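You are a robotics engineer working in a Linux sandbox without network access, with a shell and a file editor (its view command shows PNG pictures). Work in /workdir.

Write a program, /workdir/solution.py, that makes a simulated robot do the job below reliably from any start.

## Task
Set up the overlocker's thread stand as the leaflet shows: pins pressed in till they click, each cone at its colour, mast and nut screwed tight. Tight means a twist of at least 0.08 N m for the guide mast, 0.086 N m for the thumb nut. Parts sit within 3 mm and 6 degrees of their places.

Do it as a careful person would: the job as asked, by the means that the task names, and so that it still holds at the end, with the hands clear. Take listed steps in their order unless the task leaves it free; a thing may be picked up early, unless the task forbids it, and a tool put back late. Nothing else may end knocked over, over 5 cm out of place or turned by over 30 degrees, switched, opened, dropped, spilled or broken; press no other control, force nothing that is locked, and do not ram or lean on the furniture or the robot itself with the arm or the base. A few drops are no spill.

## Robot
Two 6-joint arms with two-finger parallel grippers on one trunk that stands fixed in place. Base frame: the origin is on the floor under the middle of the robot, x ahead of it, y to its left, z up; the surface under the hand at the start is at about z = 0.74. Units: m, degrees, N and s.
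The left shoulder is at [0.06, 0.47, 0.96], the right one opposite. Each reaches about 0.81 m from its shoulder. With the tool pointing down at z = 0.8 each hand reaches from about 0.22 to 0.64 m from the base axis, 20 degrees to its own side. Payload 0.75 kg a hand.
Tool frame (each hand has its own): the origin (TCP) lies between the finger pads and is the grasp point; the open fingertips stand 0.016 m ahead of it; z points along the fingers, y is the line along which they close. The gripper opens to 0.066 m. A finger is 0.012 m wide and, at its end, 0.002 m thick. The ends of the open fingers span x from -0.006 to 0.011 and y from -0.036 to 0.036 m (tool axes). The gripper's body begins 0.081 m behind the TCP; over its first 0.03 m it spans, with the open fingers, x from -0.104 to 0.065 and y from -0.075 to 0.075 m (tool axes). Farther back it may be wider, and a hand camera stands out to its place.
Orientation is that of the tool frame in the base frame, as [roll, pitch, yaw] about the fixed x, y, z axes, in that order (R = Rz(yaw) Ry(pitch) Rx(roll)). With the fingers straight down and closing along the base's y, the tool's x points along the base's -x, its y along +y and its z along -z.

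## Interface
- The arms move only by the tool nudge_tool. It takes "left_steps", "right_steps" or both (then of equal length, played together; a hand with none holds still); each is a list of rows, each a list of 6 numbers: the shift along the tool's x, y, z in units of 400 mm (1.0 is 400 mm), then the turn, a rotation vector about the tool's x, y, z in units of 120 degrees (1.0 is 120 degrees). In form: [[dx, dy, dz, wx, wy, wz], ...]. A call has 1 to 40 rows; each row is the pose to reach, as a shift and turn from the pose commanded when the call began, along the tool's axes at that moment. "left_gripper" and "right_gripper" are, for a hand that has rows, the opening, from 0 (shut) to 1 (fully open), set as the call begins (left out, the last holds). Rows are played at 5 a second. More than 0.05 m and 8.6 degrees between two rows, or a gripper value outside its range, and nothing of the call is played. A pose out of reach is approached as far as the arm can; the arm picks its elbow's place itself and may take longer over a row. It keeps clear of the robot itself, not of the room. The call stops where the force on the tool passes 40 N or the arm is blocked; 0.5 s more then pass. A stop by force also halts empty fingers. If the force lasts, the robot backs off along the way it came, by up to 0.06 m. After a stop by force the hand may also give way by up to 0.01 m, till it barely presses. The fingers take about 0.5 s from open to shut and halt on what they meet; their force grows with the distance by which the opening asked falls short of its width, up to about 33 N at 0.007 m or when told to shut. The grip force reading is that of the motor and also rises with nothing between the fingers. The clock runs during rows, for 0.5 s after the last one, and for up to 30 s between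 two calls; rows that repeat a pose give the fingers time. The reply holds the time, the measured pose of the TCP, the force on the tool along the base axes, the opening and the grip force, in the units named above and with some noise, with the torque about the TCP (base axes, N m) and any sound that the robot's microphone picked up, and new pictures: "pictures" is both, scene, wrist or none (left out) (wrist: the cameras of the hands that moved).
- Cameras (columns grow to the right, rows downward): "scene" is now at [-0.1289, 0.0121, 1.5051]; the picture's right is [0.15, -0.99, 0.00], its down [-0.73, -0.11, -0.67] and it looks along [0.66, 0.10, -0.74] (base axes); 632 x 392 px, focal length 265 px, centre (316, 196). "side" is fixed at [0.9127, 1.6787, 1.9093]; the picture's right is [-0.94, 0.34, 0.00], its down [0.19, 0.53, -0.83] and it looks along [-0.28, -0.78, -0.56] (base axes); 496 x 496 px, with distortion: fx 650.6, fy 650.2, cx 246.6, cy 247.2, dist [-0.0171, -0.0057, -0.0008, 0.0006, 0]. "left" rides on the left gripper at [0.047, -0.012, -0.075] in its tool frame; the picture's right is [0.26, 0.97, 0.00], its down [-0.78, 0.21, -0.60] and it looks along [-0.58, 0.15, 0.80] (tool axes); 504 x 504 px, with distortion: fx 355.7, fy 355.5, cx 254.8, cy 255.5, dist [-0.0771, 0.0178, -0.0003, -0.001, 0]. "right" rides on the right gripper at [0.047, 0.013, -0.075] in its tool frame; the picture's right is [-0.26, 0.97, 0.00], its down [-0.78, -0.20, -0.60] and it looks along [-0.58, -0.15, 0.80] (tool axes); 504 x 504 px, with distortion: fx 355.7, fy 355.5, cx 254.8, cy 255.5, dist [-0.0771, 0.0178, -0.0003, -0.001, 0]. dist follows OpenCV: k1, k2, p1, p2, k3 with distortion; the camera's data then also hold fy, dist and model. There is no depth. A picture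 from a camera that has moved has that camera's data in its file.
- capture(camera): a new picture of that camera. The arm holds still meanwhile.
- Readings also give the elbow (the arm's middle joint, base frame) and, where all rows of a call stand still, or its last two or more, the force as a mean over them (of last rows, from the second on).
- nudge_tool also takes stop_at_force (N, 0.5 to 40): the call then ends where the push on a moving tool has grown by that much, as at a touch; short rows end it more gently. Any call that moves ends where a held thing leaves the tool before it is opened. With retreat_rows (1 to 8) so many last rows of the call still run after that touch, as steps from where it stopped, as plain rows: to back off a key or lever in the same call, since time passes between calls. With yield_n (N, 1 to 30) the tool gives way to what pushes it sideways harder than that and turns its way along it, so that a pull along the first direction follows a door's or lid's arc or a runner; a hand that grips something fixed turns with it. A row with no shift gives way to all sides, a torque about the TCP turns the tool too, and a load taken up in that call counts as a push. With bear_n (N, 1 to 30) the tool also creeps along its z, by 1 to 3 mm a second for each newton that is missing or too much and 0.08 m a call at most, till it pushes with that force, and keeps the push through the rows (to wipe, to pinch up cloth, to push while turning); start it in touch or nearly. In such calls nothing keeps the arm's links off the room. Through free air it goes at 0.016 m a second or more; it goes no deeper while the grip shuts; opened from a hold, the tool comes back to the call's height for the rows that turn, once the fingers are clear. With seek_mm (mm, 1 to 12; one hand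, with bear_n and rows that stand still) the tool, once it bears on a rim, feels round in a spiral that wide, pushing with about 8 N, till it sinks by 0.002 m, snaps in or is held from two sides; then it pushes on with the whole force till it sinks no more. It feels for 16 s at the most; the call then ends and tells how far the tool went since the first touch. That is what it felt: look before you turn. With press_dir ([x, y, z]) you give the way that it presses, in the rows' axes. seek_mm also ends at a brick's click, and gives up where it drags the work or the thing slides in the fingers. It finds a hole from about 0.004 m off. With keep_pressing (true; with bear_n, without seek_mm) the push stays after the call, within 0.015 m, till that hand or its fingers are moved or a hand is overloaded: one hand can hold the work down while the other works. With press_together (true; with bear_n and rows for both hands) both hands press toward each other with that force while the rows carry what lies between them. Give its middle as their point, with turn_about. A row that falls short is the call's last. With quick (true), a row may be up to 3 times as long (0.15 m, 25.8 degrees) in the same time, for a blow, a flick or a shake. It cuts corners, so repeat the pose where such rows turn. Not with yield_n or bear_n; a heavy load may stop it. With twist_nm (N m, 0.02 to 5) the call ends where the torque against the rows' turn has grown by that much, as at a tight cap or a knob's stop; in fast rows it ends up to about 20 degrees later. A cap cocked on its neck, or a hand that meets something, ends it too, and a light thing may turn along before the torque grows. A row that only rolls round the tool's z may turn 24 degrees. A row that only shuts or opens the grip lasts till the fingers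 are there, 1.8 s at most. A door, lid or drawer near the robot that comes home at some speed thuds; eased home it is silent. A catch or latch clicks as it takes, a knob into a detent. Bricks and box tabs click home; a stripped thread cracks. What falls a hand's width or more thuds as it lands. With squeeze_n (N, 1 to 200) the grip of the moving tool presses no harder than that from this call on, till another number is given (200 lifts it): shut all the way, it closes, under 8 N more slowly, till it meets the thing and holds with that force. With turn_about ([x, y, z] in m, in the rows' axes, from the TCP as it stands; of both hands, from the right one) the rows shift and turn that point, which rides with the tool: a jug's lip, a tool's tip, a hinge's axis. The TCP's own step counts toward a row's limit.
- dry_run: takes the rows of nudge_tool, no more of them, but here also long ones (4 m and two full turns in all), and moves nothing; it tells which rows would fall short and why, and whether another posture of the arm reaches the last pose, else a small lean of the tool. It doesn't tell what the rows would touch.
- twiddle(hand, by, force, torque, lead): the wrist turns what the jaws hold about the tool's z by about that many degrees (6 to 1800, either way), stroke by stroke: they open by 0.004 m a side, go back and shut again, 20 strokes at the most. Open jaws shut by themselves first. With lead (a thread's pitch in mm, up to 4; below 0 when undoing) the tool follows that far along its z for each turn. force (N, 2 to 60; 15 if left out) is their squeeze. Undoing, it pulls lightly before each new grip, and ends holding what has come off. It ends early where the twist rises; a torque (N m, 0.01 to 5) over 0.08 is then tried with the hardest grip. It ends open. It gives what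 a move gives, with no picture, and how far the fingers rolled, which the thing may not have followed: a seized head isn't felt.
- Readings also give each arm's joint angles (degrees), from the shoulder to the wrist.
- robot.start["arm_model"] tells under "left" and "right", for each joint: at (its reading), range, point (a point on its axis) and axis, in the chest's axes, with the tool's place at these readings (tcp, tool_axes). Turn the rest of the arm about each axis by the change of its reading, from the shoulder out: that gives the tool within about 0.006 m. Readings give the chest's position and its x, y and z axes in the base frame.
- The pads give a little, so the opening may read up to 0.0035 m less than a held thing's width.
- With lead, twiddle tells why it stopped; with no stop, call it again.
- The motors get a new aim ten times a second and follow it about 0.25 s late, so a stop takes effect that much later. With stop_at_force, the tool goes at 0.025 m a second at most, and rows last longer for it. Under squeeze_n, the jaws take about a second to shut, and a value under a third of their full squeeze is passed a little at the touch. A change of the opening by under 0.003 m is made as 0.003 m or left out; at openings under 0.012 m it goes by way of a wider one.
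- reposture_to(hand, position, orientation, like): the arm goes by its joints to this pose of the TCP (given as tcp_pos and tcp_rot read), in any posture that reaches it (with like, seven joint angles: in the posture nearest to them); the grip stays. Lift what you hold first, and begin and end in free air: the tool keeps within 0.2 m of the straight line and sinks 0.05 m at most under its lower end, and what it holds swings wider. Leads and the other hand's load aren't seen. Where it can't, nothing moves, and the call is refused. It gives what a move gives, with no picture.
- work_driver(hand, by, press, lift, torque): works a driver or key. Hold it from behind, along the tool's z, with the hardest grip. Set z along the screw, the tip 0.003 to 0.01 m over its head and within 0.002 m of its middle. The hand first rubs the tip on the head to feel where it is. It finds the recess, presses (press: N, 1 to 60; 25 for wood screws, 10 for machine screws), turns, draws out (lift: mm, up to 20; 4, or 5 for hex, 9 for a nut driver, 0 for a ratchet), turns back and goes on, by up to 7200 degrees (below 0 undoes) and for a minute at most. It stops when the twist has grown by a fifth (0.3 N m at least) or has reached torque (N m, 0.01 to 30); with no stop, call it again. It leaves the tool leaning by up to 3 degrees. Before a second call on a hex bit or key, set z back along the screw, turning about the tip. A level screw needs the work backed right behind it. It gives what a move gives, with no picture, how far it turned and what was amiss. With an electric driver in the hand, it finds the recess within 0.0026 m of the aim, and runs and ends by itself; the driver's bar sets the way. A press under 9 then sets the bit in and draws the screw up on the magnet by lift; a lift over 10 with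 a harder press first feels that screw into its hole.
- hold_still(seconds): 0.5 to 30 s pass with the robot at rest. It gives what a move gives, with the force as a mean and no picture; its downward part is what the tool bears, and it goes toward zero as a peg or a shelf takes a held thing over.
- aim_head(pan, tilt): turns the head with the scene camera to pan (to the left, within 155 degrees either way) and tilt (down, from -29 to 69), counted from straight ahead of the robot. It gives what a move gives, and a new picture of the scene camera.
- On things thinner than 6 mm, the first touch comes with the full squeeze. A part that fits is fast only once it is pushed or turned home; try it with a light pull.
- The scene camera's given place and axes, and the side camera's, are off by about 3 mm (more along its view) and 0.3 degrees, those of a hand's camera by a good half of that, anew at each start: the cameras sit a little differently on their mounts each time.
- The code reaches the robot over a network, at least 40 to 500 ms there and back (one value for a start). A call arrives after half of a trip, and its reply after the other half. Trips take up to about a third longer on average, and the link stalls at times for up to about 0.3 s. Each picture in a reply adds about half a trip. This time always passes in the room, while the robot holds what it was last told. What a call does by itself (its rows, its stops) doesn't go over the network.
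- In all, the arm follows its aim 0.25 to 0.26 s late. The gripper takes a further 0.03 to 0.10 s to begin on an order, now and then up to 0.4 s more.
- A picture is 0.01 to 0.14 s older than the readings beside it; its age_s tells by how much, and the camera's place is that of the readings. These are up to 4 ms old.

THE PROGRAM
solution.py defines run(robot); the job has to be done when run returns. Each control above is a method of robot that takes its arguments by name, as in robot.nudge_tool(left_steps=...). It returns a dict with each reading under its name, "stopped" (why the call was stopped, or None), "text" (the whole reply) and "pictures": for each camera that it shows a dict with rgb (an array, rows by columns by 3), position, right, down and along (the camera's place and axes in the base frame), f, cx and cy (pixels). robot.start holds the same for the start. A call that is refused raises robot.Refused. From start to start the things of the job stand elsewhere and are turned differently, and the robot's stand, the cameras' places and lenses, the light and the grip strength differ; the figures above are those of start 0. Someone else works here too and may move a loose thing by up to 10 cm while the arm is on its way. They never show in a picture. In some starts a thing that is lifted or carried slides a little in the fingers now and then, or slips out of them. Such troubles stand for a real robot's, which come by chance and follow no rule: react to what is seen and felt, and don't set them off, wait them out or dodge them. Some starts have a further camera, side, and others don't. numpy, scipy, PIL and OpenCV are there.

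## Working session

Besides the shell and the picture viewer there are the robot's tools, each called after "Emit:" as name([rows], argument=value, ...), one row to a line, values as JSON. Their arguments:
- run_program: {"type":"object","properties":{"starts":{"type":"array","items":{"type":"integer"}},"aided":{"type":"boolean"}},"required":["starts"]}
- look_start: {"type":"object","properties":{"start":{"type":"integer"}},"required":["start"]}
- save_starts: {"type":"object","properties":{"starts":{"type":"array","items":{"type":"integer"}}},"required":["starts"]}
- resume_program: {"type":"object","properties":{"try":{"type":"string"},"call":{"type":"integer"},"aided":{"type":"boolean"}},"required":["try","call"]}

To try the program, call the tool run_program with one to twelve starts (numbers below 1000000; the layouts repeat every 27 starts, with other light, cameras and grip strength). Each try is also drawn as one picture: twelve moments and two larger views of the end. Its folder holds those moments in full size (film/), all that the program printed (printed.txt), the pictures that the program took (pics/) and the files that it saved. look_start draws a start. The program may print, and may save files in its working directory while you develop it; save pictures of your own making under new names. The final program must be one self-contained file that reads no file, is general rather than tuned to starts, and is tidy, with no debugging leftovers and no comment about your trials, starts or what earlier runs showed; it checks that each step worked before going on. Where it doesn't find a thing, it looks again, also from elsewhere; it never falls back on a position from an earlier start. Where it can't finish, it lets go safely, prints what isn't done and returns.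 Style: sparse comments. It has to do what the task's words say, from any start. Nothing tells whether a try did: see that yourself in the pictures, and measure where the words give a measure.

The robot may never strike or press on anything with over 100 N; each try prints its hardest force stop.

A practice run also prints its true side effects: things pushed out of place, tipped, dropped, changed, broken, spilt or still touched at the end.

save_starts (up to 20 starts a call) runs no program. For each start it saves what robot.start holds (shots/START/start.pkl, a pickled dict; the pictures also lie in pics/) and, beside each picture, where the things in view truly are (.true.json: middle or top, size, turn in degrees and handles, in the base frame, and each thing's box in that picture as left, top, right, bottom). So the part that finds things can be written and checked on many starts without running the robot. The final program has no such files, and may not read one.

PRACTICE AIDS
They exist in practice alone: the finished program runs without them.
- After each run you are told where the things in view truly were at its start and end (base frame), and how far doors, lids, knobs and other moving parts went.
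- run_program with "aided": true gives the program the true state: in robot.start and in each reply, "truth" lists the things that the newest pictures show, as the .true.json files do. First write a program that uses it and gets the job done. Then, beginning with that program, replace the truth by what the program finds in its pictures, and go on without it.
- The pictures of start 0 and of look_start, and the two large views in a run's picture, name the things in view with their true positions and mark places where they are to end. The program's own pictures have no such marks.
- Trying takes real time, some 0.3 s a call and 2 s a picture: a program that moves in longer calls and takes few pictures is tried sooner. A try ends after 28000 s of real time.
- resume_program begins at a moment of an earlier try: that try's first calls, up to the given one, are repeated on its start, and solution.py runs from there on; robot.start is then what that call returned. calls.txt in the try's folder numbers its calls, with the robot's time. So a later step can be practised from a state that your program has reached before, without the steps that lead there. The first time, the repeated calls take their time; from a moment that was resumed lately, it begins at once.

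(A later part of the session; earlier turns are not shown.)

```bash
cd /workdir && cat src/h_room.py
```

```text
# ---------------------------------------------------------------- knowing the table

SURVEY = np.array([[-19, -40, 115, 2, 86, -101], [-10, -39, 105, 1, 99, -99], [-6, -7, 97, 6, 108, -30],
                   [34, 9, 70, 15, 110, 19], [47, 13, 74, -13, 86, 62], [66, -23, 94, -7, 80, 114]]) * RAD
HOME = np.array([10, -35, 110, 0, 90, 0]) * RAD
KIT = [("mast", None, 1), ("pin", None, 4), ("holder", None, 4), *[("cone", c, 1) for c in COLOURS], ("guide", None, 1), ("nut", None, 1)]


def depth_in(mask):
    return cv2.distanceTransform(mask.astype(np.uint8), cv2.DIST_L2, 5) * CELL


def off_base(pose, points):
    """Distance of points from the outline of the base at the pose."""
    return norm(np.maximum(np.abs(pose.inv()(points)[..., :2]) - [0.15, 0.06], 0))


class Room(Hands):
    """Knows where everything is, and moves the hands among it."""

    def __init__(self, robot):
        super().__init__(robot)
        self.base, self.parts = None, []
        self.fixed, self.clear, self.rack = np.array([[0, 0, 0, 0.01]]), None, None
        self.rng = np.random.default_rng(1)

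    def free_arms(self):
        return [arm for arm in self.arms if arm.held is None]

    def loose(self, kind=None, colour=None):
        return [p for p in self.parts if p.seat is None and kind in (None, p.kind) and colour in (None, p.colour)]

    def seated(self, kind):
        return {p.slot: p for p in self.parts if p.seat is not None and p.kind == kind}

    def set_base(self, pose):
        self.base.pose = pose
        for part in self.parts:
            if part.seat is not None:
                part.pose = pose @ part.seat

    def balls(self, *without):
        return np.vstack([self.fixed] + [p.balls() for p in [self.base, *self.parts] if p is not None and p not in without])

    def other_balls(self, arm):
        other = self.other(arm)
        return arm_balls(other, other.q)

    def space(self, arm, touch=(), without=(), alone=False):
        balls = self.balls(arm.held, *touch, *without)
        if not alone:
            balls = np.vstack([balls, self.other_balls(arm)])
        return Space(arm, balls, np.vstack([np.zeros((0, 4))] + [p.balls() for p in touch]))

    def move(self, arm, goal, opening=None, touch=()):
        """Goes round everything to a tool pose."""
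        load, arm.drift = None if arm.held is None else arm.held.balls(arm.hold), None
        path = self.space(arm, touch).route(goal, max(arm.opening, opening or 0), load)
        if self.follow({arm: path}, **({} if opening is None else {arm.name + "_gripper": opening / OPEN})):
            raise Trouble("the arm was stopped on its way")

    def go_home(self, arm):
        if arm.held is None and np.abs(arm.q - HOME).max() > 5 * RAD:
            self.move(arm, arm.pose(HOME))

    def line(self, arm, goal, step=0.012, **options):
        path = arm.line(goal, step)
        if path is None:
            raise Trouble("a place is out of reach")
        return self.follow({arm: path}, **options)

    def look_from(self, postures):
        """Pictures from postures high over the table, each arm on its own side."""
        views = []
        for joints in zip(*postures.values()):
            if len(joints) == 1 and self.space(*postures).gap(joints[0], OPEN) < 0.03:
                continue
            paths = {arm: self.space(arm, alone=len(postures) == 2).route(arm.pose(q), arm.opening) for arm, q in zip(postures, joints)}
            if len(paths) == 2 and crossing(paths):
                for arm, q in zip(postures, joints):
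                    self.move(arm, arm.pose(q))
            elif self.follow(paths):
                raise Trouble("the arm was stopped on its way")
            views += [self.look(arm) for arm in postures]
        return views

    def postures_over(self, arm, point, n):
        """High postures that look at the point, as unlike each other as calibration wants them."""
        options = []
        for _ in range(3000):
            x, y, heading, tilt, distance, roll = self.rng.uniform([-0.03, -0.03, -0.7, -0.2, 0.3, -1.6], [0.03, 0.03, 0.7, 0.95, 0.55, 1.6])
            pose = arm.aimed(point + [x, y, 0.02], arm.heading(point) + heading, tilt, distance, roll)
            q, hand = arm.solve(pose), pose(HAND_BALLS[:, :3])
            if q is not None and strain(q) < 6 and abs(q[5]) < 2.2 and 1.03 < pose.p[2] < 1.16 and hand[:, 2].min() > 1.05 \
                    and min(pose.p[1] * arm.side, (hand[:, 1] * arm.side).min()) > 0.07:
                options.append((q, arm.camera_jacobian(q) / np.repeat([0.0005, 0.0015], 3)[:, None]))
            if len(options) > 120:
                break
        doubt, chosen = np.diag(CAL_SPREAD ** 2), []
        for _ in range(n if options else 0):
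            q, J = max(options, key=lambda option: np.linalg.slogdet(np.eye(6) + option[1] @ doubt @ option[1].T)[1])
            doubt = np.linalg.inv(np.linalg.inv(doubt) + J.T @ J)
            chosen.append(q)
        return sorted(chosen, key=lambda q: abs(q[5] - arm.q[5])) or [HOME] * n

    def rise(self):
        """The free hands let go of whatever they touch, and go up and home."""
        for arm in sorted(self.free_arms(), key=lambda arm: -arm.pose().p[2]):
            if arm.opening < OPEN - 0.002:
                self.grip(arm, arm.opening + 0.012, 3)
                space, back = self.space(arm), arm.line(arm.pose() @ Pose(-UP * APPROACH))
                if back and space.gap(arm.q, arm.opening) < min(0.015, space.gap(back[-1], arm.opening)):
                    self.follow({arm: back})
            self.go_home(arm)
            if arm.opening < OPEN - 0.002:
                self.grip(arm, OPEN, 1)

    def sight(self, views):
        """Calibrates the arms on the base. Returns its pose, and how often the less lucky hand has seen it."""
        pose, fits = None, []
        for _ in range(2):
            fits = [(view, pose and sight_base(view, pose) or sight_base(view)) for view in views]
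            fits = [(view, fit) for view, fit in fits if fit]
            if fits:
                pose = calibrate(self.arms, [(view, view.pose.inv() @ fit.pose, fit.info) for view, fit in fits],
                                 pose or flat(*fits[0][1].pose.p[:2], fits[0][1].pose.yaw))
                for view in views:
                    view.update()
        note("sight", "".join(v.arm.name[0] for v, _ in fits), pose and (pose.p * 1e3, pose.yaw / RAD))  #D
        return pose, min(sum(view.arm is arm for view, _ in fits) for arm in self.arms)

    def first_look(self):
        for arm in self.arms:
            self.regain_aim(arm, SURVEY[0])
        views = [self.look(arm) for arm in self.arms] + self.look_from({arm: SURVEY[1:] for arm in self.arms})
        for arm in self.arms:
            arm.wood = np.median(np.vstack([tint_of(table_tones(view)) for view in views if view.arm is arm]), 0)
        pose = self.sight(views)[0]
        for _ in range(4):
            point = pose.p if pose else np.r_[self.rng.uniform([0.35, -0.12], [0.55, 0.12]), TABLE]
            views += self.look_from({arm: self.postures_over(arm, point, 4) for arm in self.arms})
            pose, count = self.sight(views)
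            if count >= 4:
                self.base = Part("base", pose)
                self.take_stock(views)
                return self.map_table(views)
        raise Trouble("the base is not to be seen")

    def unhidden(self, part):
        """The part's model without the edges that other things hide."""
        balls = placed(part.pose.inv(), self.balls(part, *[arm.held for arm in self.arms]))

        def model(eye):
            kind, edges = part.model(eye)
            return kind, edges[~hidden(eye, edges[:, :3], balls)]
        return model

    def sitting(self, part, views):
        """The fit of a part on its seat, where it may not be quite home; None if it isn't there."""
        views, model = nearest_views(part, views, 4), self.unhidden(part)
        if not views:
            return None
        changes = lattice((Z, 0.01, 0.002), (ROLL, 0.045, 0.015), (PITCH, 0.045, 0.015)) + Z * 0.004
        fit = Fit(model, views, search(model, views, part.pose, changes)[0], np.r_[0.002, 0.002, 0.003, [0.03] * 3], (4, 2.5))
        if part.kind == "guide" and fit.share < 0.5:
            fit = self.fit_guide(part, views)
        miss = part.pose.to(fit.pose)
        note("  sits", part, fit.count, round(fit.share, 2), miss[:3] * 1e3, miss[3:] / RAD, against(self, part, fit.pose))  #D
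        keep(self, "sits", part, views, fit)  #D
        return fit if fit.count > 12 and fit.share > 0.4 and norm(miss[:2]) < 0.005 else None

    def fit_guide(self, guide, views):
        """Fits the guide on the mast, however it is turned and however far it droops."""
        seat, model = SEATS["guide"][0], self.unhidden(guide)
        starts = [self.base.pose @ seat @ Pose(R=rz(yaw * RAD)) @ Pose().toward(DROOP, share)
                  for yaw in range(0, 360, 10) for share in (0, 0.33, 0.67, 1)]
        guess = max((search(model, views, pose, lattice((YAW, 0.09, 0.011))) for pose in starts), key=lambda found: found[1])[0]
        fit = Fit(model, views, guess, np.array([0.0005, 0.0005, 0.0005, 0.03, 0.03, 0.05]), (6, 4, 2.5))
        if fit.share > 0.5:
            guide.seat = Pose(seat.p, self.base.pose.R.T @ fit.pose.R)
            guide.pose = self.base.pose @ guide.seat
        return fit

    def check_seats(self, views):
        """A part that was not yet fast may have come off, and one that was missed may sit in its place after all."""
        for kind, seats in SEATS.items():
            for slot in range(len(seats)):
                known = self.seated(kind).get(slot)
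                part = known or Part(kind, Pose(), COLOURS[slot] if kind == "cone" else None).put(self.base, slot)
                if not (known and (known.fast or kind in ("holder", "cone"))):
                    there = self.sitting(part, views) and part.has_colour(views)
                    if known and not there:
                        self.parts.remove(part)
                    elif there and not known:
                        self.parts.append(part)
            if len(self.seated(kind)) < len(seats):
                return

    def find_base(self, views=()):
        """Finds the base again, with all that is on it. Returns the views."""
        self.rise()
        views = list(views)
        for n in (1 if views else 2, 2, 3):
            views += self.look_from({arm: self.postures_over(arm, self.base.pose.p, n) for arm in self.free_arms()})
            near = sorted(views, key=lambda view: -shown(view, self.base.pose(BASE_RIM[:, :3])).mean() + norm(view.pose.p - self.base.pose.p))[:4]
            guesses = [self.base.pose] + [g for g in base_guesses(views) if abs(wrap(g.yaw - self.base.pose.yaw)) < np.pi / 2]
            model, spread = self.unhidden(self.base), np.array([0.03, 0.03, 0, 0, 0, 0.2])
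            fit = max((Fit(model, near, guess, spread, (16, 8, 4, 2.5)) for guess in guesses), key=lambda fit: fit.count)
            note("  base found", fit.count, round(fit.share, 2), self.base.pose.to(fit.pose)[[0, 1, 5]] * [1e3, 1e3, 1 / RAD])  #D
            if fit.count > 80 and fit.share > 0.4:
                self.set_base(fit.pose)
                return views
        raise Trouble("the base is not to be seen")

    def look_round(self):
        """Finds everything anew, with more looks at the places where something has changed."""
        places = [part.pose.p for part in self.loose()]
        self.rise()
        for arm in self.free_arms():
            self.regain_aim(arm, HOME)
        views = self.find_base(self.look_from({arm: SURVEY for arm in self.free_arms()}))
        for extra in range(3):
            self.check_seats(views)
            self.take_stock(views)
            dump((self, views), "round%d.pkl" % self.robot.n)  #D
            complete = len(self.parts) == sum(n for _, _, n in KIT)
            if extra == 2 or complete and (extra or not any(part.fallen and part.kind in RODS for part in self.loose())):
                break
            point = max(places or [self.base.pose.p], key=lambda p: min([norm(p - part.pose.p) for part in self.loose() if not part.fallen] + [1]))
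            point = point * [1, 1, 0] + np.r_[self.rng.normal(0, 0.05, 2), TABLE]
            views += self.look_from({arm: self.postures_over(arm, point, 2) for arm in self.free_arms()})

    def floor(self, kind, point):
        """The height over the table at which a part stands at the point."""
        if self.rack is None:
            return RACK_FLOOR * (kind in RODS)
        away = norm((self.rack - point)[:, :2]).min(initial=1)
        if away < 0.03:
            return RACK_FLOOR if kind in RODS and away < 0.008 else RACK_TOP
        return BASE_TOP * (off_base(self.base.pose, point) == 0)

    def take_stock(self, views):
        self.parts = [p for p in self.parts if p.seat is not None or any(p is arm.held for arm in self.arms)]
        for kind, colour, n in KIT:
            guesses = candidates(views, kind, colour, n + 4) if self.count(kind, colour) < n else []
            if kind != "guide":
                guesses = [(score, pose.moved(UP * self.floor(kind, pose.p))) for score, pose in guesses]
            self.enlist(views, kind, colour, n, guesses, 0.55 if self.rack is not None else 0)
        for kind, colour, n in KIT:
            if self.count(kind, colour) < n and self.rack is not None and kind != "guide":
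                open_ = depth_in(depth_in(~self.clear) < 0.05) > 0.056
                for part in self.parts:
                    open_ &= norm((GRID - part.balls()[:, :3].mean(0))[..., :2]) > 0.02
                self.enlist(views, kind, colour, n, strays(views, kind, colour, open_), 0.4)
        note("stock", [(str(p), (p.pose.p * 1e3).round().tolist(), round(p.pose.lean / RAD)) for p in self.loose()])  #D

    def count(self, kind, colour):
        return sum((p.kind, p.colour) == (kind, colour) for p in self.parts)

    def enlist(self, views, kind, colour, n, guesses, share):
        """Takes the guesses that fit best into the list of parts, till it holds n of the kind."""
        found = []
        for score, pose in guesses:
            part = Part(kind, pose, colour)
            fit = locate(part, views, 0.008)
            if fit and fit.share > share and score + fit.share > (1.4 if kind == "guide" else 0.9):
                part.pose = fit.pose
                found.append((score + fit.share, part))
        for _, part in sorted(found, key=lambda f: -f[0]):
            alike = [p.balls()[:, :3] for p in self.parts if p.kind == kind or kind == "pin" and p.kind == "mast"]
            middle = part.balls()[:, :3].mean(0)
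            if self.count(kind, colour) < n and all(norm(balls - middle).min() > 0.025 for balls in alike):
                self.parts.append(part)

    def map_table(self, views):
        """Works out where the table is clear, and what else stands on it."""
        taken, wooden = off_base(self.base.pose, GRID) < 0.028, np.zeros(GRID.shape[:2], bool)
        for part in self.loose():
            away = norm((GRID - part.pose.p)[..., :2])
            if part.kind in STANDING:
                taken |= away < RADIUS[part.kind] + (0.03 if part.kind == "cone" else 0.02)
            else:
                wooden |= away < (0.22 if part.kind == "guide" else 0.06)
        table = cv2.medianBlur((taken | (level_map(views, "wood", 0)[0] > 0.2)).astype(np.uint8), 5) > 0
        self.clear = table & (taken | ~wooden | (cv2.blur(level_map(views, "busy", 0.006)[0], (2, 2)) < 0.3))
        beyond = cv2.morphologyEx((~table & (GRID[..., 0] > 0.5) & (abs(GRID[..., 1]) < 0.55)).astype(np.uint8), cv2.MORPH_OPEN, np.ones((9, 9)))
        depth, cells = depth_in(beyond)[::5, ::8], GRID[::5, ::8]
        near = (depth > 0.008) & (depth < 0.12)
        fixed = [np.c_[cells[near] + (TABLE + 3 * (depth[near, None] - 0.014)) * UP, np.full(near.sum(), 0.022)]]
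        self.rack = np.array([part.pose.p for part in self.loose() if part.kind in RODS]).reshape(-1, 3)
        for hole in self.rack:
            ring = circle(hole * [1, 1, 0] + UP * (TABLE + 0.014), 0.022, 8)[:, :3]
            fixed.append(np.c_[ring, np.full(8, 0.014)])
            self.clear &= norm((GRID - hole)[..., :2]) > 0.03
        self.fixed = np.vstack(fixed)

    def base_in_place(self, view):
        fit = Fit(base_model, [view], self.base.pose, np.array([0.003, 0.003, 0.001, 0.002, 0.002, 0.02]), (8, 4, 2.5))
        note("  base", fit.count, round(fit.share, 2), self.base.pose.to(fit.pose) * 1e3)  #D
        return fit.count > 12 and fit.share > 0.4

    def spots(self, part, yaw, keep_off=False):
        """Points of the table with room for a part, and how much room is left round it there."""
        free = self.clear & (off_base(self.base.pose, GRID) > 0) & np.logical_not(keep_off)
        for other in self.loose():
            for ball in other.balls()[::2] if other is not part else ():
                free &= norm((GRID - ball[:3])[..., :2]) > ball[3] + CELL
        depth, points = depth_in(np.pad(free, 1))[1:-1, 1:-1], GRID[::3, ::3][free[::3, ::3]] + UP * TABLE
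        room = np.min([depth[cell_of(points + ball[:3])] - ball[3] for ball in part.balls(Pose(R=rz(yaw))) if ball[2] < 0.01], 0)
        return points[room > 0.01], room[room > 0.01]

    def plan_shift(self):
        """The best pull of the base toward easy reach: the poses on the way, and the parts that stand there."""
        depth, standing = depth_in(np.pad(self.clear, 1))[1:-1, 1:-1], [p for p in self.loose() if p.kind in STANDING]
        places, radii = np.array([p.pose.p for p in standing]), np.array([RADIUS[p.kind] for p in standing])
        best = remoteness(self.base.pose, self.arms), [], []
        for shift in lattice((X, 0.26, 0.008), (Y, 0.2, 0.008))[:, :3]:
            effort = min(pull_cost(arm, self.base.pose(STUD), shift) for arm in self.arms)
            poses = dragged(self.base.pose, shift) if effort < best[0] else [self.base.pose]
            cost = 0.5 + remoteness(poses[-1], self.arms) + 8 * norm(shift) + 0.5 * effort
            if cost < best[0]:
                margin = 0.006 + 0.05 * norm(shift)
                room = min(depth[cell_of(pose(BASE_RIM[:, :3]))].min() for pose in poses[2:] or poses)
                gaps = np.min([off_base(pose, places) for pose in poses[2:] or poses], 0) - radii
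                cost += (gaps < margin).sum() * 0.7 + (max(margin - room, 0) / 0.006) ** 2 + (np.inf if room == 0 else 0)
                best = min(best, (cost, poses, [p for p, gap in zip(standing, gaps) if gap < margin]), key=first)
        return best[1:]


def pull_cost(arm, stud, shift):
    """An arm can only draw the base in, more or less toward its shoulder."""
    slant = np.arccos(-0.999 * unit(shift) @ rz(arm.heading(stud + shift))[:, 0]) / RAD
    return (slant / 45) ** 4 if slant < 66 and norm((stud - arm.shoulder)[:2]) < 0.715 else np.inf


def dragged(pose, shift, steps=8):
    """The poses that the base passes through when it is pulled by its stud."""
    poses, stud = [], STUD * [1, 1, 0]
    for _ in range(steps):
        arm = pose.R @ stud
        R = rz(cross(arm, shift / steps)[2] / 0.023) @ pose.R
        poses.append(pose := Pose(pose(stud) + shift / steps - R @ stud, R))
    return poses


def remoteness(pose, arms):
    """The cost of the base's place: the left arm has to reach the holes, and either arm the stud from above."""
    stud, holes = pose(STUD)[:2], pose(HOLES)[:, :2]
    left, right = (arm.shoulder[:2] for arm in arms)
    behind = (unit(holes - stud) * unit(holes - left)).sum(1) > 0.7
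    over = [(min(norm(stud - left), norm(stud - right)) - 0.485) / 0.018, (norm(stud - left) - 0.57) / 0.03,
            ((norm(holes - left) + 0.02 * behind).max() - 0.65) / 0.02]
    return (np.maximum(over, 0) ** 2).sum()
```

```bash
cd /workdir && cat src/i_handle.py
```

```text
# ---------------------------------------------------------------- picking and placing


class Handler(Room):
    """Picks parts up and sets them down."""

    def choose(self, part, target, arms=None):
        """The cheapest way to take a part to a target pose: cost, arm and grip."""
        how, best = HANDLING[part.kind], (np.inf, None, None)
        pose = part.pose.moved(UP * 0.004 * part.lying)
        for arm in arms or self.arms:
            here, there = self.space(arm, touch=[part], alone=True), self.space(arm, without=[part], alone=True)
            for cost, grip in sorted(grips(part), key=first):
                if cost < best[0]:
                    extra, tool = best_turn(here, part.kind, grip, pose, how.lift)
                    if target and cost + extra < best[0]:
                        extra += best_turn(there, part.kind, grip, target, how.drop + 0.02)[0]
                    if cost + extra < best[0]:
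                        best = cost + extra, arm, pose.inv() @ tool
        return best

    def post(self, arm, points, other=None, opening=OPEN, without=(), pitch=45 * RAD, distance=0.19):
        """Takes a hand to where its camera sees the points well. Returns whether there is such a place."""
        screens = np.vstack([self.balls(*without), self.other_balls(arm)])
        pose = self.space(arm).viewpoint(points, distance, opening, screens, other, pitch)
        if pose:
            self.move(arm, pose, opening)
        return bool(pose)

    def post_watcher(self, arm, point, across):
        """Lets the other hand watch a point that the arm works at, across the line from an eye. Returns that hand, or None."""
        near = [p for p in self.parts if p is arm.held or p.kind == "guide" or norm((p.pose.p - point)[:2]) < 0.012]
        points, watcher = point + np.outer([-0.005, 0.005, 0.015], UP), self.other(arm)
        return watcher if self.post(watcher, points, across, OPEN, [self.base, *near], 30 * RAD) else None

    def grasp(self, arm, part, grip, squeeze):
        """Looks at a part from near by, and shuts the fingers on it."""
        how, views = HANDLING[part.kind], []
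        ready = grip.moved(-grip.axis * APPROACH)
        self.go_home(self.other(arm))
        if part.kind in (*RODS, "guide") or part.fallen:
            points = part.pose(np.linspace(grip(PAD), grip(PAD) - UP * min(0.04, how.height), 3))
            if self.post(arm, points, (part.pose @ ready)(arm.mount.p), OPEN, [part], 35 * RAD):
                views.append(self.look(arm))
        self.move(arm, part.pose @ ready, how.opening)
        views.append(self.look(arm))
        fit = locate(part, views, 0.01)
        note("pick", part, arm.name, "tilt", round(np.arccos(-grip.axis[2] * 0.99999) / RAD), fit and (fit.count, round(fit.share, 2), part.pose.to(fit.pose)[:3] * 1e3, against(self, part, fit.pose)), part.colour and share_of(views, part.colour, part.pose(np.outer([0.02, 0.035, 0.05], UP))))  #D
        keep(self, "pick", part, views, fit)  #D
        if not fit or fit.share < 0.45 or not part.has_colour(views):
            raise Trouble(f"the {part} is not where it was")
        part.pose = fit.pose
        tool = part.pose @ grip
        if part.lying:
            tool.p[2] += max(TABLE + 0.001 - tool(FINGER)[:, 2].min(), 0)
        self.close_in(arm, tool)
        self.grip(arm, 0, 15 if squeeze < 8 else 7, squeeze_n=squeeze)
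        note("  gripped", arm.opening, self.reply[arm.name + "_grasp_force"], (arm.pose()(PAD) - tool(PAD)) * 1e3)  #D
        if abs(arm.opening + 0.001 - part.width(grip(PAD)[2])) > 0.004:
            self.release(arm, how.opening)
            raise Trouble(f"the {part} is not in the fingers")
        arm.held, arm.hold = part, arm.pose().inv() @ part.pose
        arm.hold.p[1] -= arm.hold(grip(PAD))[1]

    def pick(self, arm, part, grip):
        how = HANDLING[part.kind]
        self.grasp(arm, part, grip, how.squeeze)
        self.line(arm, arm.pose().moved((part.pose.axis if part.kind in RODS and not part.fallen else UP) * how.lift), 0.008)

    def stand_up(self, mast):
        """Takes the lying mast near its top, so loosely that it swings upright as it is lifted, and stands it on the table."""
        options, heading = [], np.arctan2(mast.pose.axis[1], mast.pose.axis[0])
        for arm in self.arms:
            space = self.space(arm, touch=[mast], alone=True)
            for neck, way, tilt, cant, share in product((0.145, 0.18), (0, np.pi), range(-56, 57, 8), range(-30, 31, 10), (0, 0.5, 1)):
                point, R = mast.pose(UP * neck) - UP * 0.001, tool_axes(heading + way, tilt * RAD)
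                tool = Pose(point, turn(mast.pose.axis * cant * RAD) @ R) @ Pose(-PAD)
                top = Pose(point + share * (mast.pose.p - point) + UP * (neck + 0.02), R) @ Pose(-PAD)
                cost = space.cost([tool, tool @ Pose(-UP * APPROACH), top], 0.036) + 3 * (R[:, 0] @ mast.pose.axis > 0) + 30 * neck
                options.append((cost + (tilt / 30) ** 2 + (cant / 15) ** 2 + abs(share - 0.5), arm, neck, tool, top))
        cost, arm, neck, tool, top = min(options, key=first)
        note("stand up", mast, round(cost, 1), arm.name, round(np.arccos(-tool.axis[2] * 0.99999) / RAD), round(np.arcsin(tool.R[2, 1]) / RAD))  #D
        if cost == np.inf:
            raise Trouble("the fallen mast can't be taken up")
        self.grasp(arm, mast, mast.pose.inv() @ tool, 4)
        if self.line(arm, top, 0.005):
            self.line(arm, top, 0.005)
        self.grip(arm, 0, 7, squeeze_n=200)
        mast.pose = Pose(arm.pose()(PAD) - UP * neck)
        arm.hold = arm.pose().inv() @ mast.pose
        watcher = self.other(arm)
        posted = self.post(watcher, mast.pose(np.outer([0, 0.04, 0.09], UP)), arm.camera().p, OPEN, [mast], 25 * RAD, 0.25)
        if self.measure_hold(arm, self.look_both(arm, watcher if posted else None)).share < 0.4:
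            raise Trouble("the mast is not to be seen in the fingers")
        self.put_away(arm)

    def close_in(self, arm, tool, point=PAD):
        for back in (0.022, 0.009):
            self.line(arm, tool.moved(-tool.axis * back), 0.008)
        if self.creep(arm, point, tool(point), tool.axis) < -0.004:
            self.line(arm, tool.moved(-tool.axis * APPROACH))
            raise Trouble("something is in the fingers' way")

    def release(self, arm, opening):
        arm.held = None
        self.grip(arm, opening, 3)
        tool = arm.pose()
        self.line(arm, tool.moved(-tool.axis * APPROACH))

    def glance(self, eye, arm, kind):
        """A hand's view of the arm's work, shifted so that it sees the seat for a kind of part in its known place."""
        view = self.look(eye)
        if eye is not arm:
            side = np.sign(arm.pose().inv()(eye.camera().p)[1])
            view = view.without(arm.pose()((FINGER[:12] + [0, arm.opening / 2, 0]) * [1, side, 1]), 0.001)
        model = {"guide": mast_model, "nut": stud_model}.get(kind)
        pose = self.base.pose @ Pose(STUD) if model else self.base.pose
        clear = view.without(arm.held.balls()[:, :3], 0.004) if arm.held and kind != "guide" else view
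        fit = Fit(model or self.unhidden(self.base), [clear], pose, np.r_[[0.0015] * 3, [0.001] * 3], (6, 3, 2.5))
        note("    anchor", view.arm.name, fit.count, round(fit.share, 2), (fit.pose.p - pose.p) * 1e3)  #D
        if fit.count > 12 and fit.share > 0.3:
            eye.drift = pose @ fit.pose.inv()
        if eye.drift:
            view.pose, view.anchored = eye.drift @ view.pose, True
        return view

    def peek(self, arm):
        """The hand steps aside to see past the part that it holds. Returns the views that it gets."""
        tool, space, load = arm.pose(), self.space(arm), arm.held.balls(arm.hold)
        sides = [tool.moved(tool.R @ [-0.012, y, 0] * [1, 1, 0] + UP * 0.005) for y in (-0.045, 0.045)]
        cost, side = min([(space.cost([side], arm.opening) + max(0.01 - space.gap(arm.solve(side), arm.opening, load), 0) * 1e3, side)
                          for side in sides if arm.solve(side) is not None], key=first, default=(np.inf, None))
        note("  peek", round(cost, 1))  #D
        if cost > 20:
            return []
        self.line(arm, side)
        view = self.glance(arm, arm, arm.held.kind).without(arm.held.balls()[:, :3], 0.005)
        self.line(arm, tool)
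        return [view]

    def look_both(self, arm, watcher, kind=None):
        return [self.glance(eye, arm, kind) for eye in (arm, watcher) if eye]

    def measure_hold(self, arm, views):
        """Finds how the held part lies in the fingers: it may have slid, or swung about their closing line."""
        part, tool = arm.held, arm.pose()
        pivot = tool.R[:, 1]
        about, step = swing(part.pose, tool(PAD), pivot), 0.001 / max(HANDLING[part.kind].height, 0.04)
        changes = lattice((about, 8 * step, step), (slide(unit(cross(pivot, UP))), 0.003, 0.001), (Z, 0.008, 0.002), (slide(pivot), 0.002, 0.001))

        def fitted(guess):
            return Fit(part.model, views, search(part.model, views, guess, changes)[0], np.r_[[0.003] * 3, [0.05] * 3], (4, 3, 2.5))

        fit = fitted(part.pose)
        if fit.share < 0.5:
            note("  held?", fit.count, round(fit.share, 2))  #D
            guesses = [Pose(tool(PAD), turn(pivot * a)) @ Pose(-tool(PAD)) @ part.pose for a in np.arange(-96, 97, 4) * RAD]
            found = [search(part.model, views, guess, lattice((swing(guess, tool(PAD), pivot), 2 * RAD, step), (slide(guess.axis), 0.024, 0.003),
                                                              (slide(cross(pivot, guess.axis)), 0.004, 0.002))) for guess in guesses]
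            wide = fitted(max(found, key=lambda f: f[1])[0])
            fit = wide if wide.share > max(0.45, 1.3 * fit.share) and wide.count > fit.count else fit
        note("  held", fit.count, round(fit.share, 2), part.pose.to(fit.pose)[:3] * 1e3, part.pose.to(fit.pose)[3:] / RAD, against(self, part, fit.pose))  #D
        keep(self, "held", part, views, fit)  #D
        if fit.share > 0.35:
            part.pose, arm.hold = fit.pose, tool.inv() @ fit.pose
        return fit

    def measure_lean(self, arm, pin, views):
        """A pin has some play in its hole."""
        views = [view.without(arm.held.balls()[:, :3], 0.005) for view in views] + self.peek(arm)
        model, leans = pin.above(0.016), lattice((ROLL, 0.05, 0.008), (PITCH, 0.05, 0.008))
        upright = Pose(pin.pose.p, self.base.pose.R)
        fit = Fit(model, views, search(model, views, upright, leans)[0], np.r_[[0.0003] * 3, [0.03] * 3], (3, 2.5))
        note("  lean", fit.count, round(fit.share, 2), fit.doubt[3:5] / RAD, upright.to(fit.pose)[3:5] / RAD, against(self, pin, fit.pose))  #D
        keep(self, "lean", pin, views, fit)  #D
        if fit.count <= 12:
            raise Trouble("the pin is not to be seen")
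        return fit.pose

    def bring(self, arm, target, height):
        """Carries the held part to a height over the target, and returns the target turned to suit the hand."""
        kind = arm.held.kind
        cost, tool = best_turn(self.space(arm, alone=True), kind, arm.hold.inv(), target, height)
        if cost == np.inf:
            raise Trouble(f"the {arm.held} can't be brought to its place")
        self.move(arm, tool.moved(UP * height))
        return tool @ arm.hold

    def thread(self, arm, seat, pin=None):
        """Lowers the held part into or over its place, far enough to be guided by it.

        Returns the seat's pose and the hand that has watched."""
        part, kind, how = arm.held, arm.held.kind, HANDLING[arm.held.kind]
        target = self.bring(arm, self.base.pose @ seat, how.drop + 0.022)
        entry, tries = target.moved(UP * how.drop), 0
        watcher = self.post_watcher(arm, entry.p, arm.camera().p)

        def over(height):
            self.line(arm, entry.moved(UP * height) @ arm.hold.inv(), 0.008)

        for _ in range(8):
            views = self.look_both(arm, watcher, kind)
            if watcher and not any(view.anchored for view in views):
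                raise Trouble(f"the place of the {part} is not where it was")
            self.measure_hold(arm, views)
            if part.pose.lean > 15 * RAD:
                raise Trouble(f"the {part} has swung in the fingers")
            if part.pose.lean > 4 * RAD:
                over(0.022)
                continue
            if pin:
                entry.p = self.measure_lean(arm, pin, views)(UP * 0.09)
            elif kind == "guide" and not views[0].anchored:
                self.peek(arm)
            over(0.01)
            views = self.look_both(arm, watcher, kind)
            blind = kind == "mast" or kind == "pin" and not shown(views[0], part.pose.p)
            if watcher and (blind or tries) and self.post_watcher(arm, entry.p, views[1].pose.p):
                views.append(self.glance(watcher, arm, kind))
                if blind and level(views[1].pose.p - entry.p) @ level(views[2].pose.p - entry.p) < 0.8:
                    del views[0]
            self.measure_hold(arm, views)
            if part.pose.lean < 2.5 * RAD:
                if self.enter(arm, watcher, entry.p + rz(2.4 * tries) @ [0.0013 * (tries > 1), 0, 0]):
                    return target, watcher
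                tries += 1
            self.line(arm, arm.pose().moved(UP * (entry.p[2] + 0.022 - part.pose.p[2])), 0.008)
        raise Trouble(f"the {part} won't go into its place")

    def enter(self, arm, watcher, entry):
        """Feels whether the held part's foot gets past the entry, then looks that it has not just given way in the fingers."""
        part = arm.held
        depth = self.creep(arm, arm.hold.p, entry, -UP, 0.004)
        note("  try", (part.pose.p - entry) * 1e3, arm.force)  #D
        if not 0.0027 < depth < 0.009:
            return False
        if part.kind in ("pin", "cone"):
            return True
        self.shift(arm, UP * (depth - min(HANDLING[part.kind].drop - 0.005, 0.009)), 3)
        self.measure_hold(arm, self.look_both(arm, watcher, part.kind))
        note("  in", (part.pose.p - entry) * 1e3, arm.force)  #D
        return entry[2] - part.pose.p[2] > 0.0035

    def lower(self, arm, target):
        """Lowers the held part to the target."""
        self.line(arm, arm.pose().moved(target.p + UP * 0.009 - arm.held.pose.p), 0.006, learn=False)
        self.creep(arm, arm.hold.p, target.p + UP * 0.001, -UP)
        note("  down", (arm.held.pose.p - target.p) * 1e3, arm.force)  #D

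    def plan_aside(self, part, target, keep_off=False):
        """The best free spot on the table from which a part can be taken to the target: cost, arm, grip and spot."""
        home, best = part.pose, (np.inf, None, None, None)
        for yaw in target.yaw + np.array([0, -0.8, 0.8]) if part.kind == "guide" else [home.yaw]:
            points, room = self.spots(part, yaw, keep_off)
            rough = (np.maximum(0.04 - room, 0) / 0.012) ** 2
            for place in home.p, target.p:
                shoulder = min((arm.shoulder for arm in self.arms), key=lambda shoulder: norm(shoulder - place))
                rough += (np.maximum(abs(norm((points - shoulder)[:, :2]) - 0.44) - 0.1, 0) / 0.06) ** 2
            for _ in range(20):
                if rough.min(initial=np.inf) < best[0]:
                    k = np.argmin(rough)
                    spot = Pose(points[k], rz(yaw))
                    cost, arm, grip = self.choose(part, spot)
                    part.pose = spot
                    cost += 0.5 * rough[k] + self.choose(part, target)[0]
                    part.pose, best = home, min(best, (cost, arm, grip, spot), key=first)
                    rough[norm(points - spot.p) < 0.04] = np.inf
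        return best

    def set_aside(self, part, cost, arm, grip, spot):
        note("aside", part, round(cost, 1), arm and arm.name, spot and spot.p)  #D
        if cost == np.inf:
            raise Trouble(f"there is no free spot for the {part}")
        self.pick(arm, part, grip)
        self.put_down(arm, spot)

    def put_down(self, arm, spot):
        part = arm.held
        spot = self.bring(arm, spot, 0.025)
        watcher = self.post_watcher(arm, spot.p + UP * 0.02, arm.camera().p) if part.kind in RODS else None
        for height in (0.016, 0.008) if watcher else (0.008,):
            self.measure_hold(arm, self.look_both(arm, watcher) if watcher else [self.look(arm)])
            self.line(arm, spot.moved(UP * height) @ arm.hold.inv(), 0.008)
        self.creep(arm, arm.hold.p, spot.p + UP * 0.001, -UP)
        self.release(arm, HANDLING[part.kind].opening)
        part.pose = flat(*part.pose.p[:2], part.pose.yaw)

    def put_away(self, arm):
        """Stands the held part on the nearest spot that is free and handy."""
        part, options = arm.held, []
        space, (points, room) = self.space(arm, alone=True), self.spots(part, part.pose.yaw)
        rough = 10 * norm(points - part.pose.p) + (np.maximum(0.05 - room, 0) / 0.015) ** 2
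        if part.kind in RODS:
            rough += 30 * np.maximum(norm(points - self.other(arm).shoulder) - 0.85, 0)
        for k in np.argsort(rough)[:400:8]:
            spot = Pose(points[k], rz(part.pose.yaw))
            options.append((rough[k] + best_turn(space, part.kind, arm.hold.inv(), spot, 0.025)[0], spot))
        cost, spot = min(options, key=first, default=(np.inf, None))
        note("put away", part, round(cost, 1), spot and spot.p)  #D
        if cost == np.inf:
            raise Trouble(f"there is no free spot for the {part}")
        self.go_home(self.other(arm))
        self.put_down(arm, spot)

    def drag(self, goal):
        """Pulls the base by its stud toward a point, if possible along the line on which the fingers close."""
        start, best = self.base.pose(STUD + UP * 0.008), (np.inf, None, None, None)
        shift = (goal - start) * [1, 1, 0]
        for arm in self.arms:
            space = self.space(arm, touch=[self.base], alone=True)
            for share, skew, tilt in product((1, 0.6, 0.3), range(-90, 91, 15), range(-30, 51, 5)):
                tool = Pose(start, tool_axes(arm.heading(start) + skew * RAD, tilt * RAD)) @ Pose(-PAD)
                cost = pull_cost(arm, start, shift * share) + (tilt / 35) ** 2 - 3 * (tool.R[:, 1] @ unit(shift)) ** 2 + 15 - 12 * share
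                if cost < best[0]:
                    poses = [tool.moved(-tool.axis * APPROACH)] + [tool.moved(shift * share * k) for k in np.linspace(0, 1.05, 5)]
                    best = min(best, (cost + space.cost(poses, 0.03), arm, tool, shift * share), key=first)
        cost, arm, tool, shift = best
        note("drag", round(cost, 1), arm and arm.name, shift, tool and round(np.arccos(-tool.axis[2] * 0.9999) / RAD))  #D
        if cost == np.inf:
            raise Trouble("the base's stud is out of reach")
        self.go_home(self.other(arm))
        self.move(arm, tool.moved(-tool.axis * APPROACH), 0.03)
        if not self.base_in_place(self.look(arm)):
            raise Trouble("the base is not where it was")
        self.close_in(arm, tool)
        self.grip(arm, 0, 6, squeeze_n=200)
        tool = arm.pose()
        self.haul(arm, shift)
        self.set_base(dragged(self.base.pose, (arm.pose().p - tool.p) * [1, 1, 0])[-1])
        self.relax(arm)
        self.release(arm, 0.03)

    def haul(self, arm, shift):
        """Draws the hand in steadily, with the soft waist led ahead as far as keeps the hand on its line."""
        tool, way, q = arm.pose(), unit(shift), arm.q
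        across, n = cross(way, UP), int(norm(shift) / 0.009) + 1
        lead = -4.2 * RAD * arm.side * (way @ rz(arm.heading(tool.p))[:, 1])
        for shares in np.linspace(0, 1, 8 * n + 1)[1:].reshape(n, 8):
            path = [arm.solve(tool.moved((shift + 0.009 * way) * share - 0.004 * UP), q) for share in shares]
            if any(q is None for q in path) or self.play({arm: [q - arm.lag(q, 0) + lead * np.eye(6)[0] for q in path]}):
                break
            q, off = path[-1], (arm.pose().p - tool.p) @ across
            note("    haul", round((arm.pose().p - tool.p) @ way * 1e3), round(off * 1e3), round(lead / RAD, 1), arm.force, arm.opening)  #D
            if abs(off) > 0.015 or arm.opening < 0.003:
                break
            lead = np.clip(lead + 1.2 * arm.side * off, -4.6 * RAD, 4.6 * RAD)

    def relax(self, arm):
        self.play({arm: [arm.q - arm.lag(arm.q, 0)] * 2})
```

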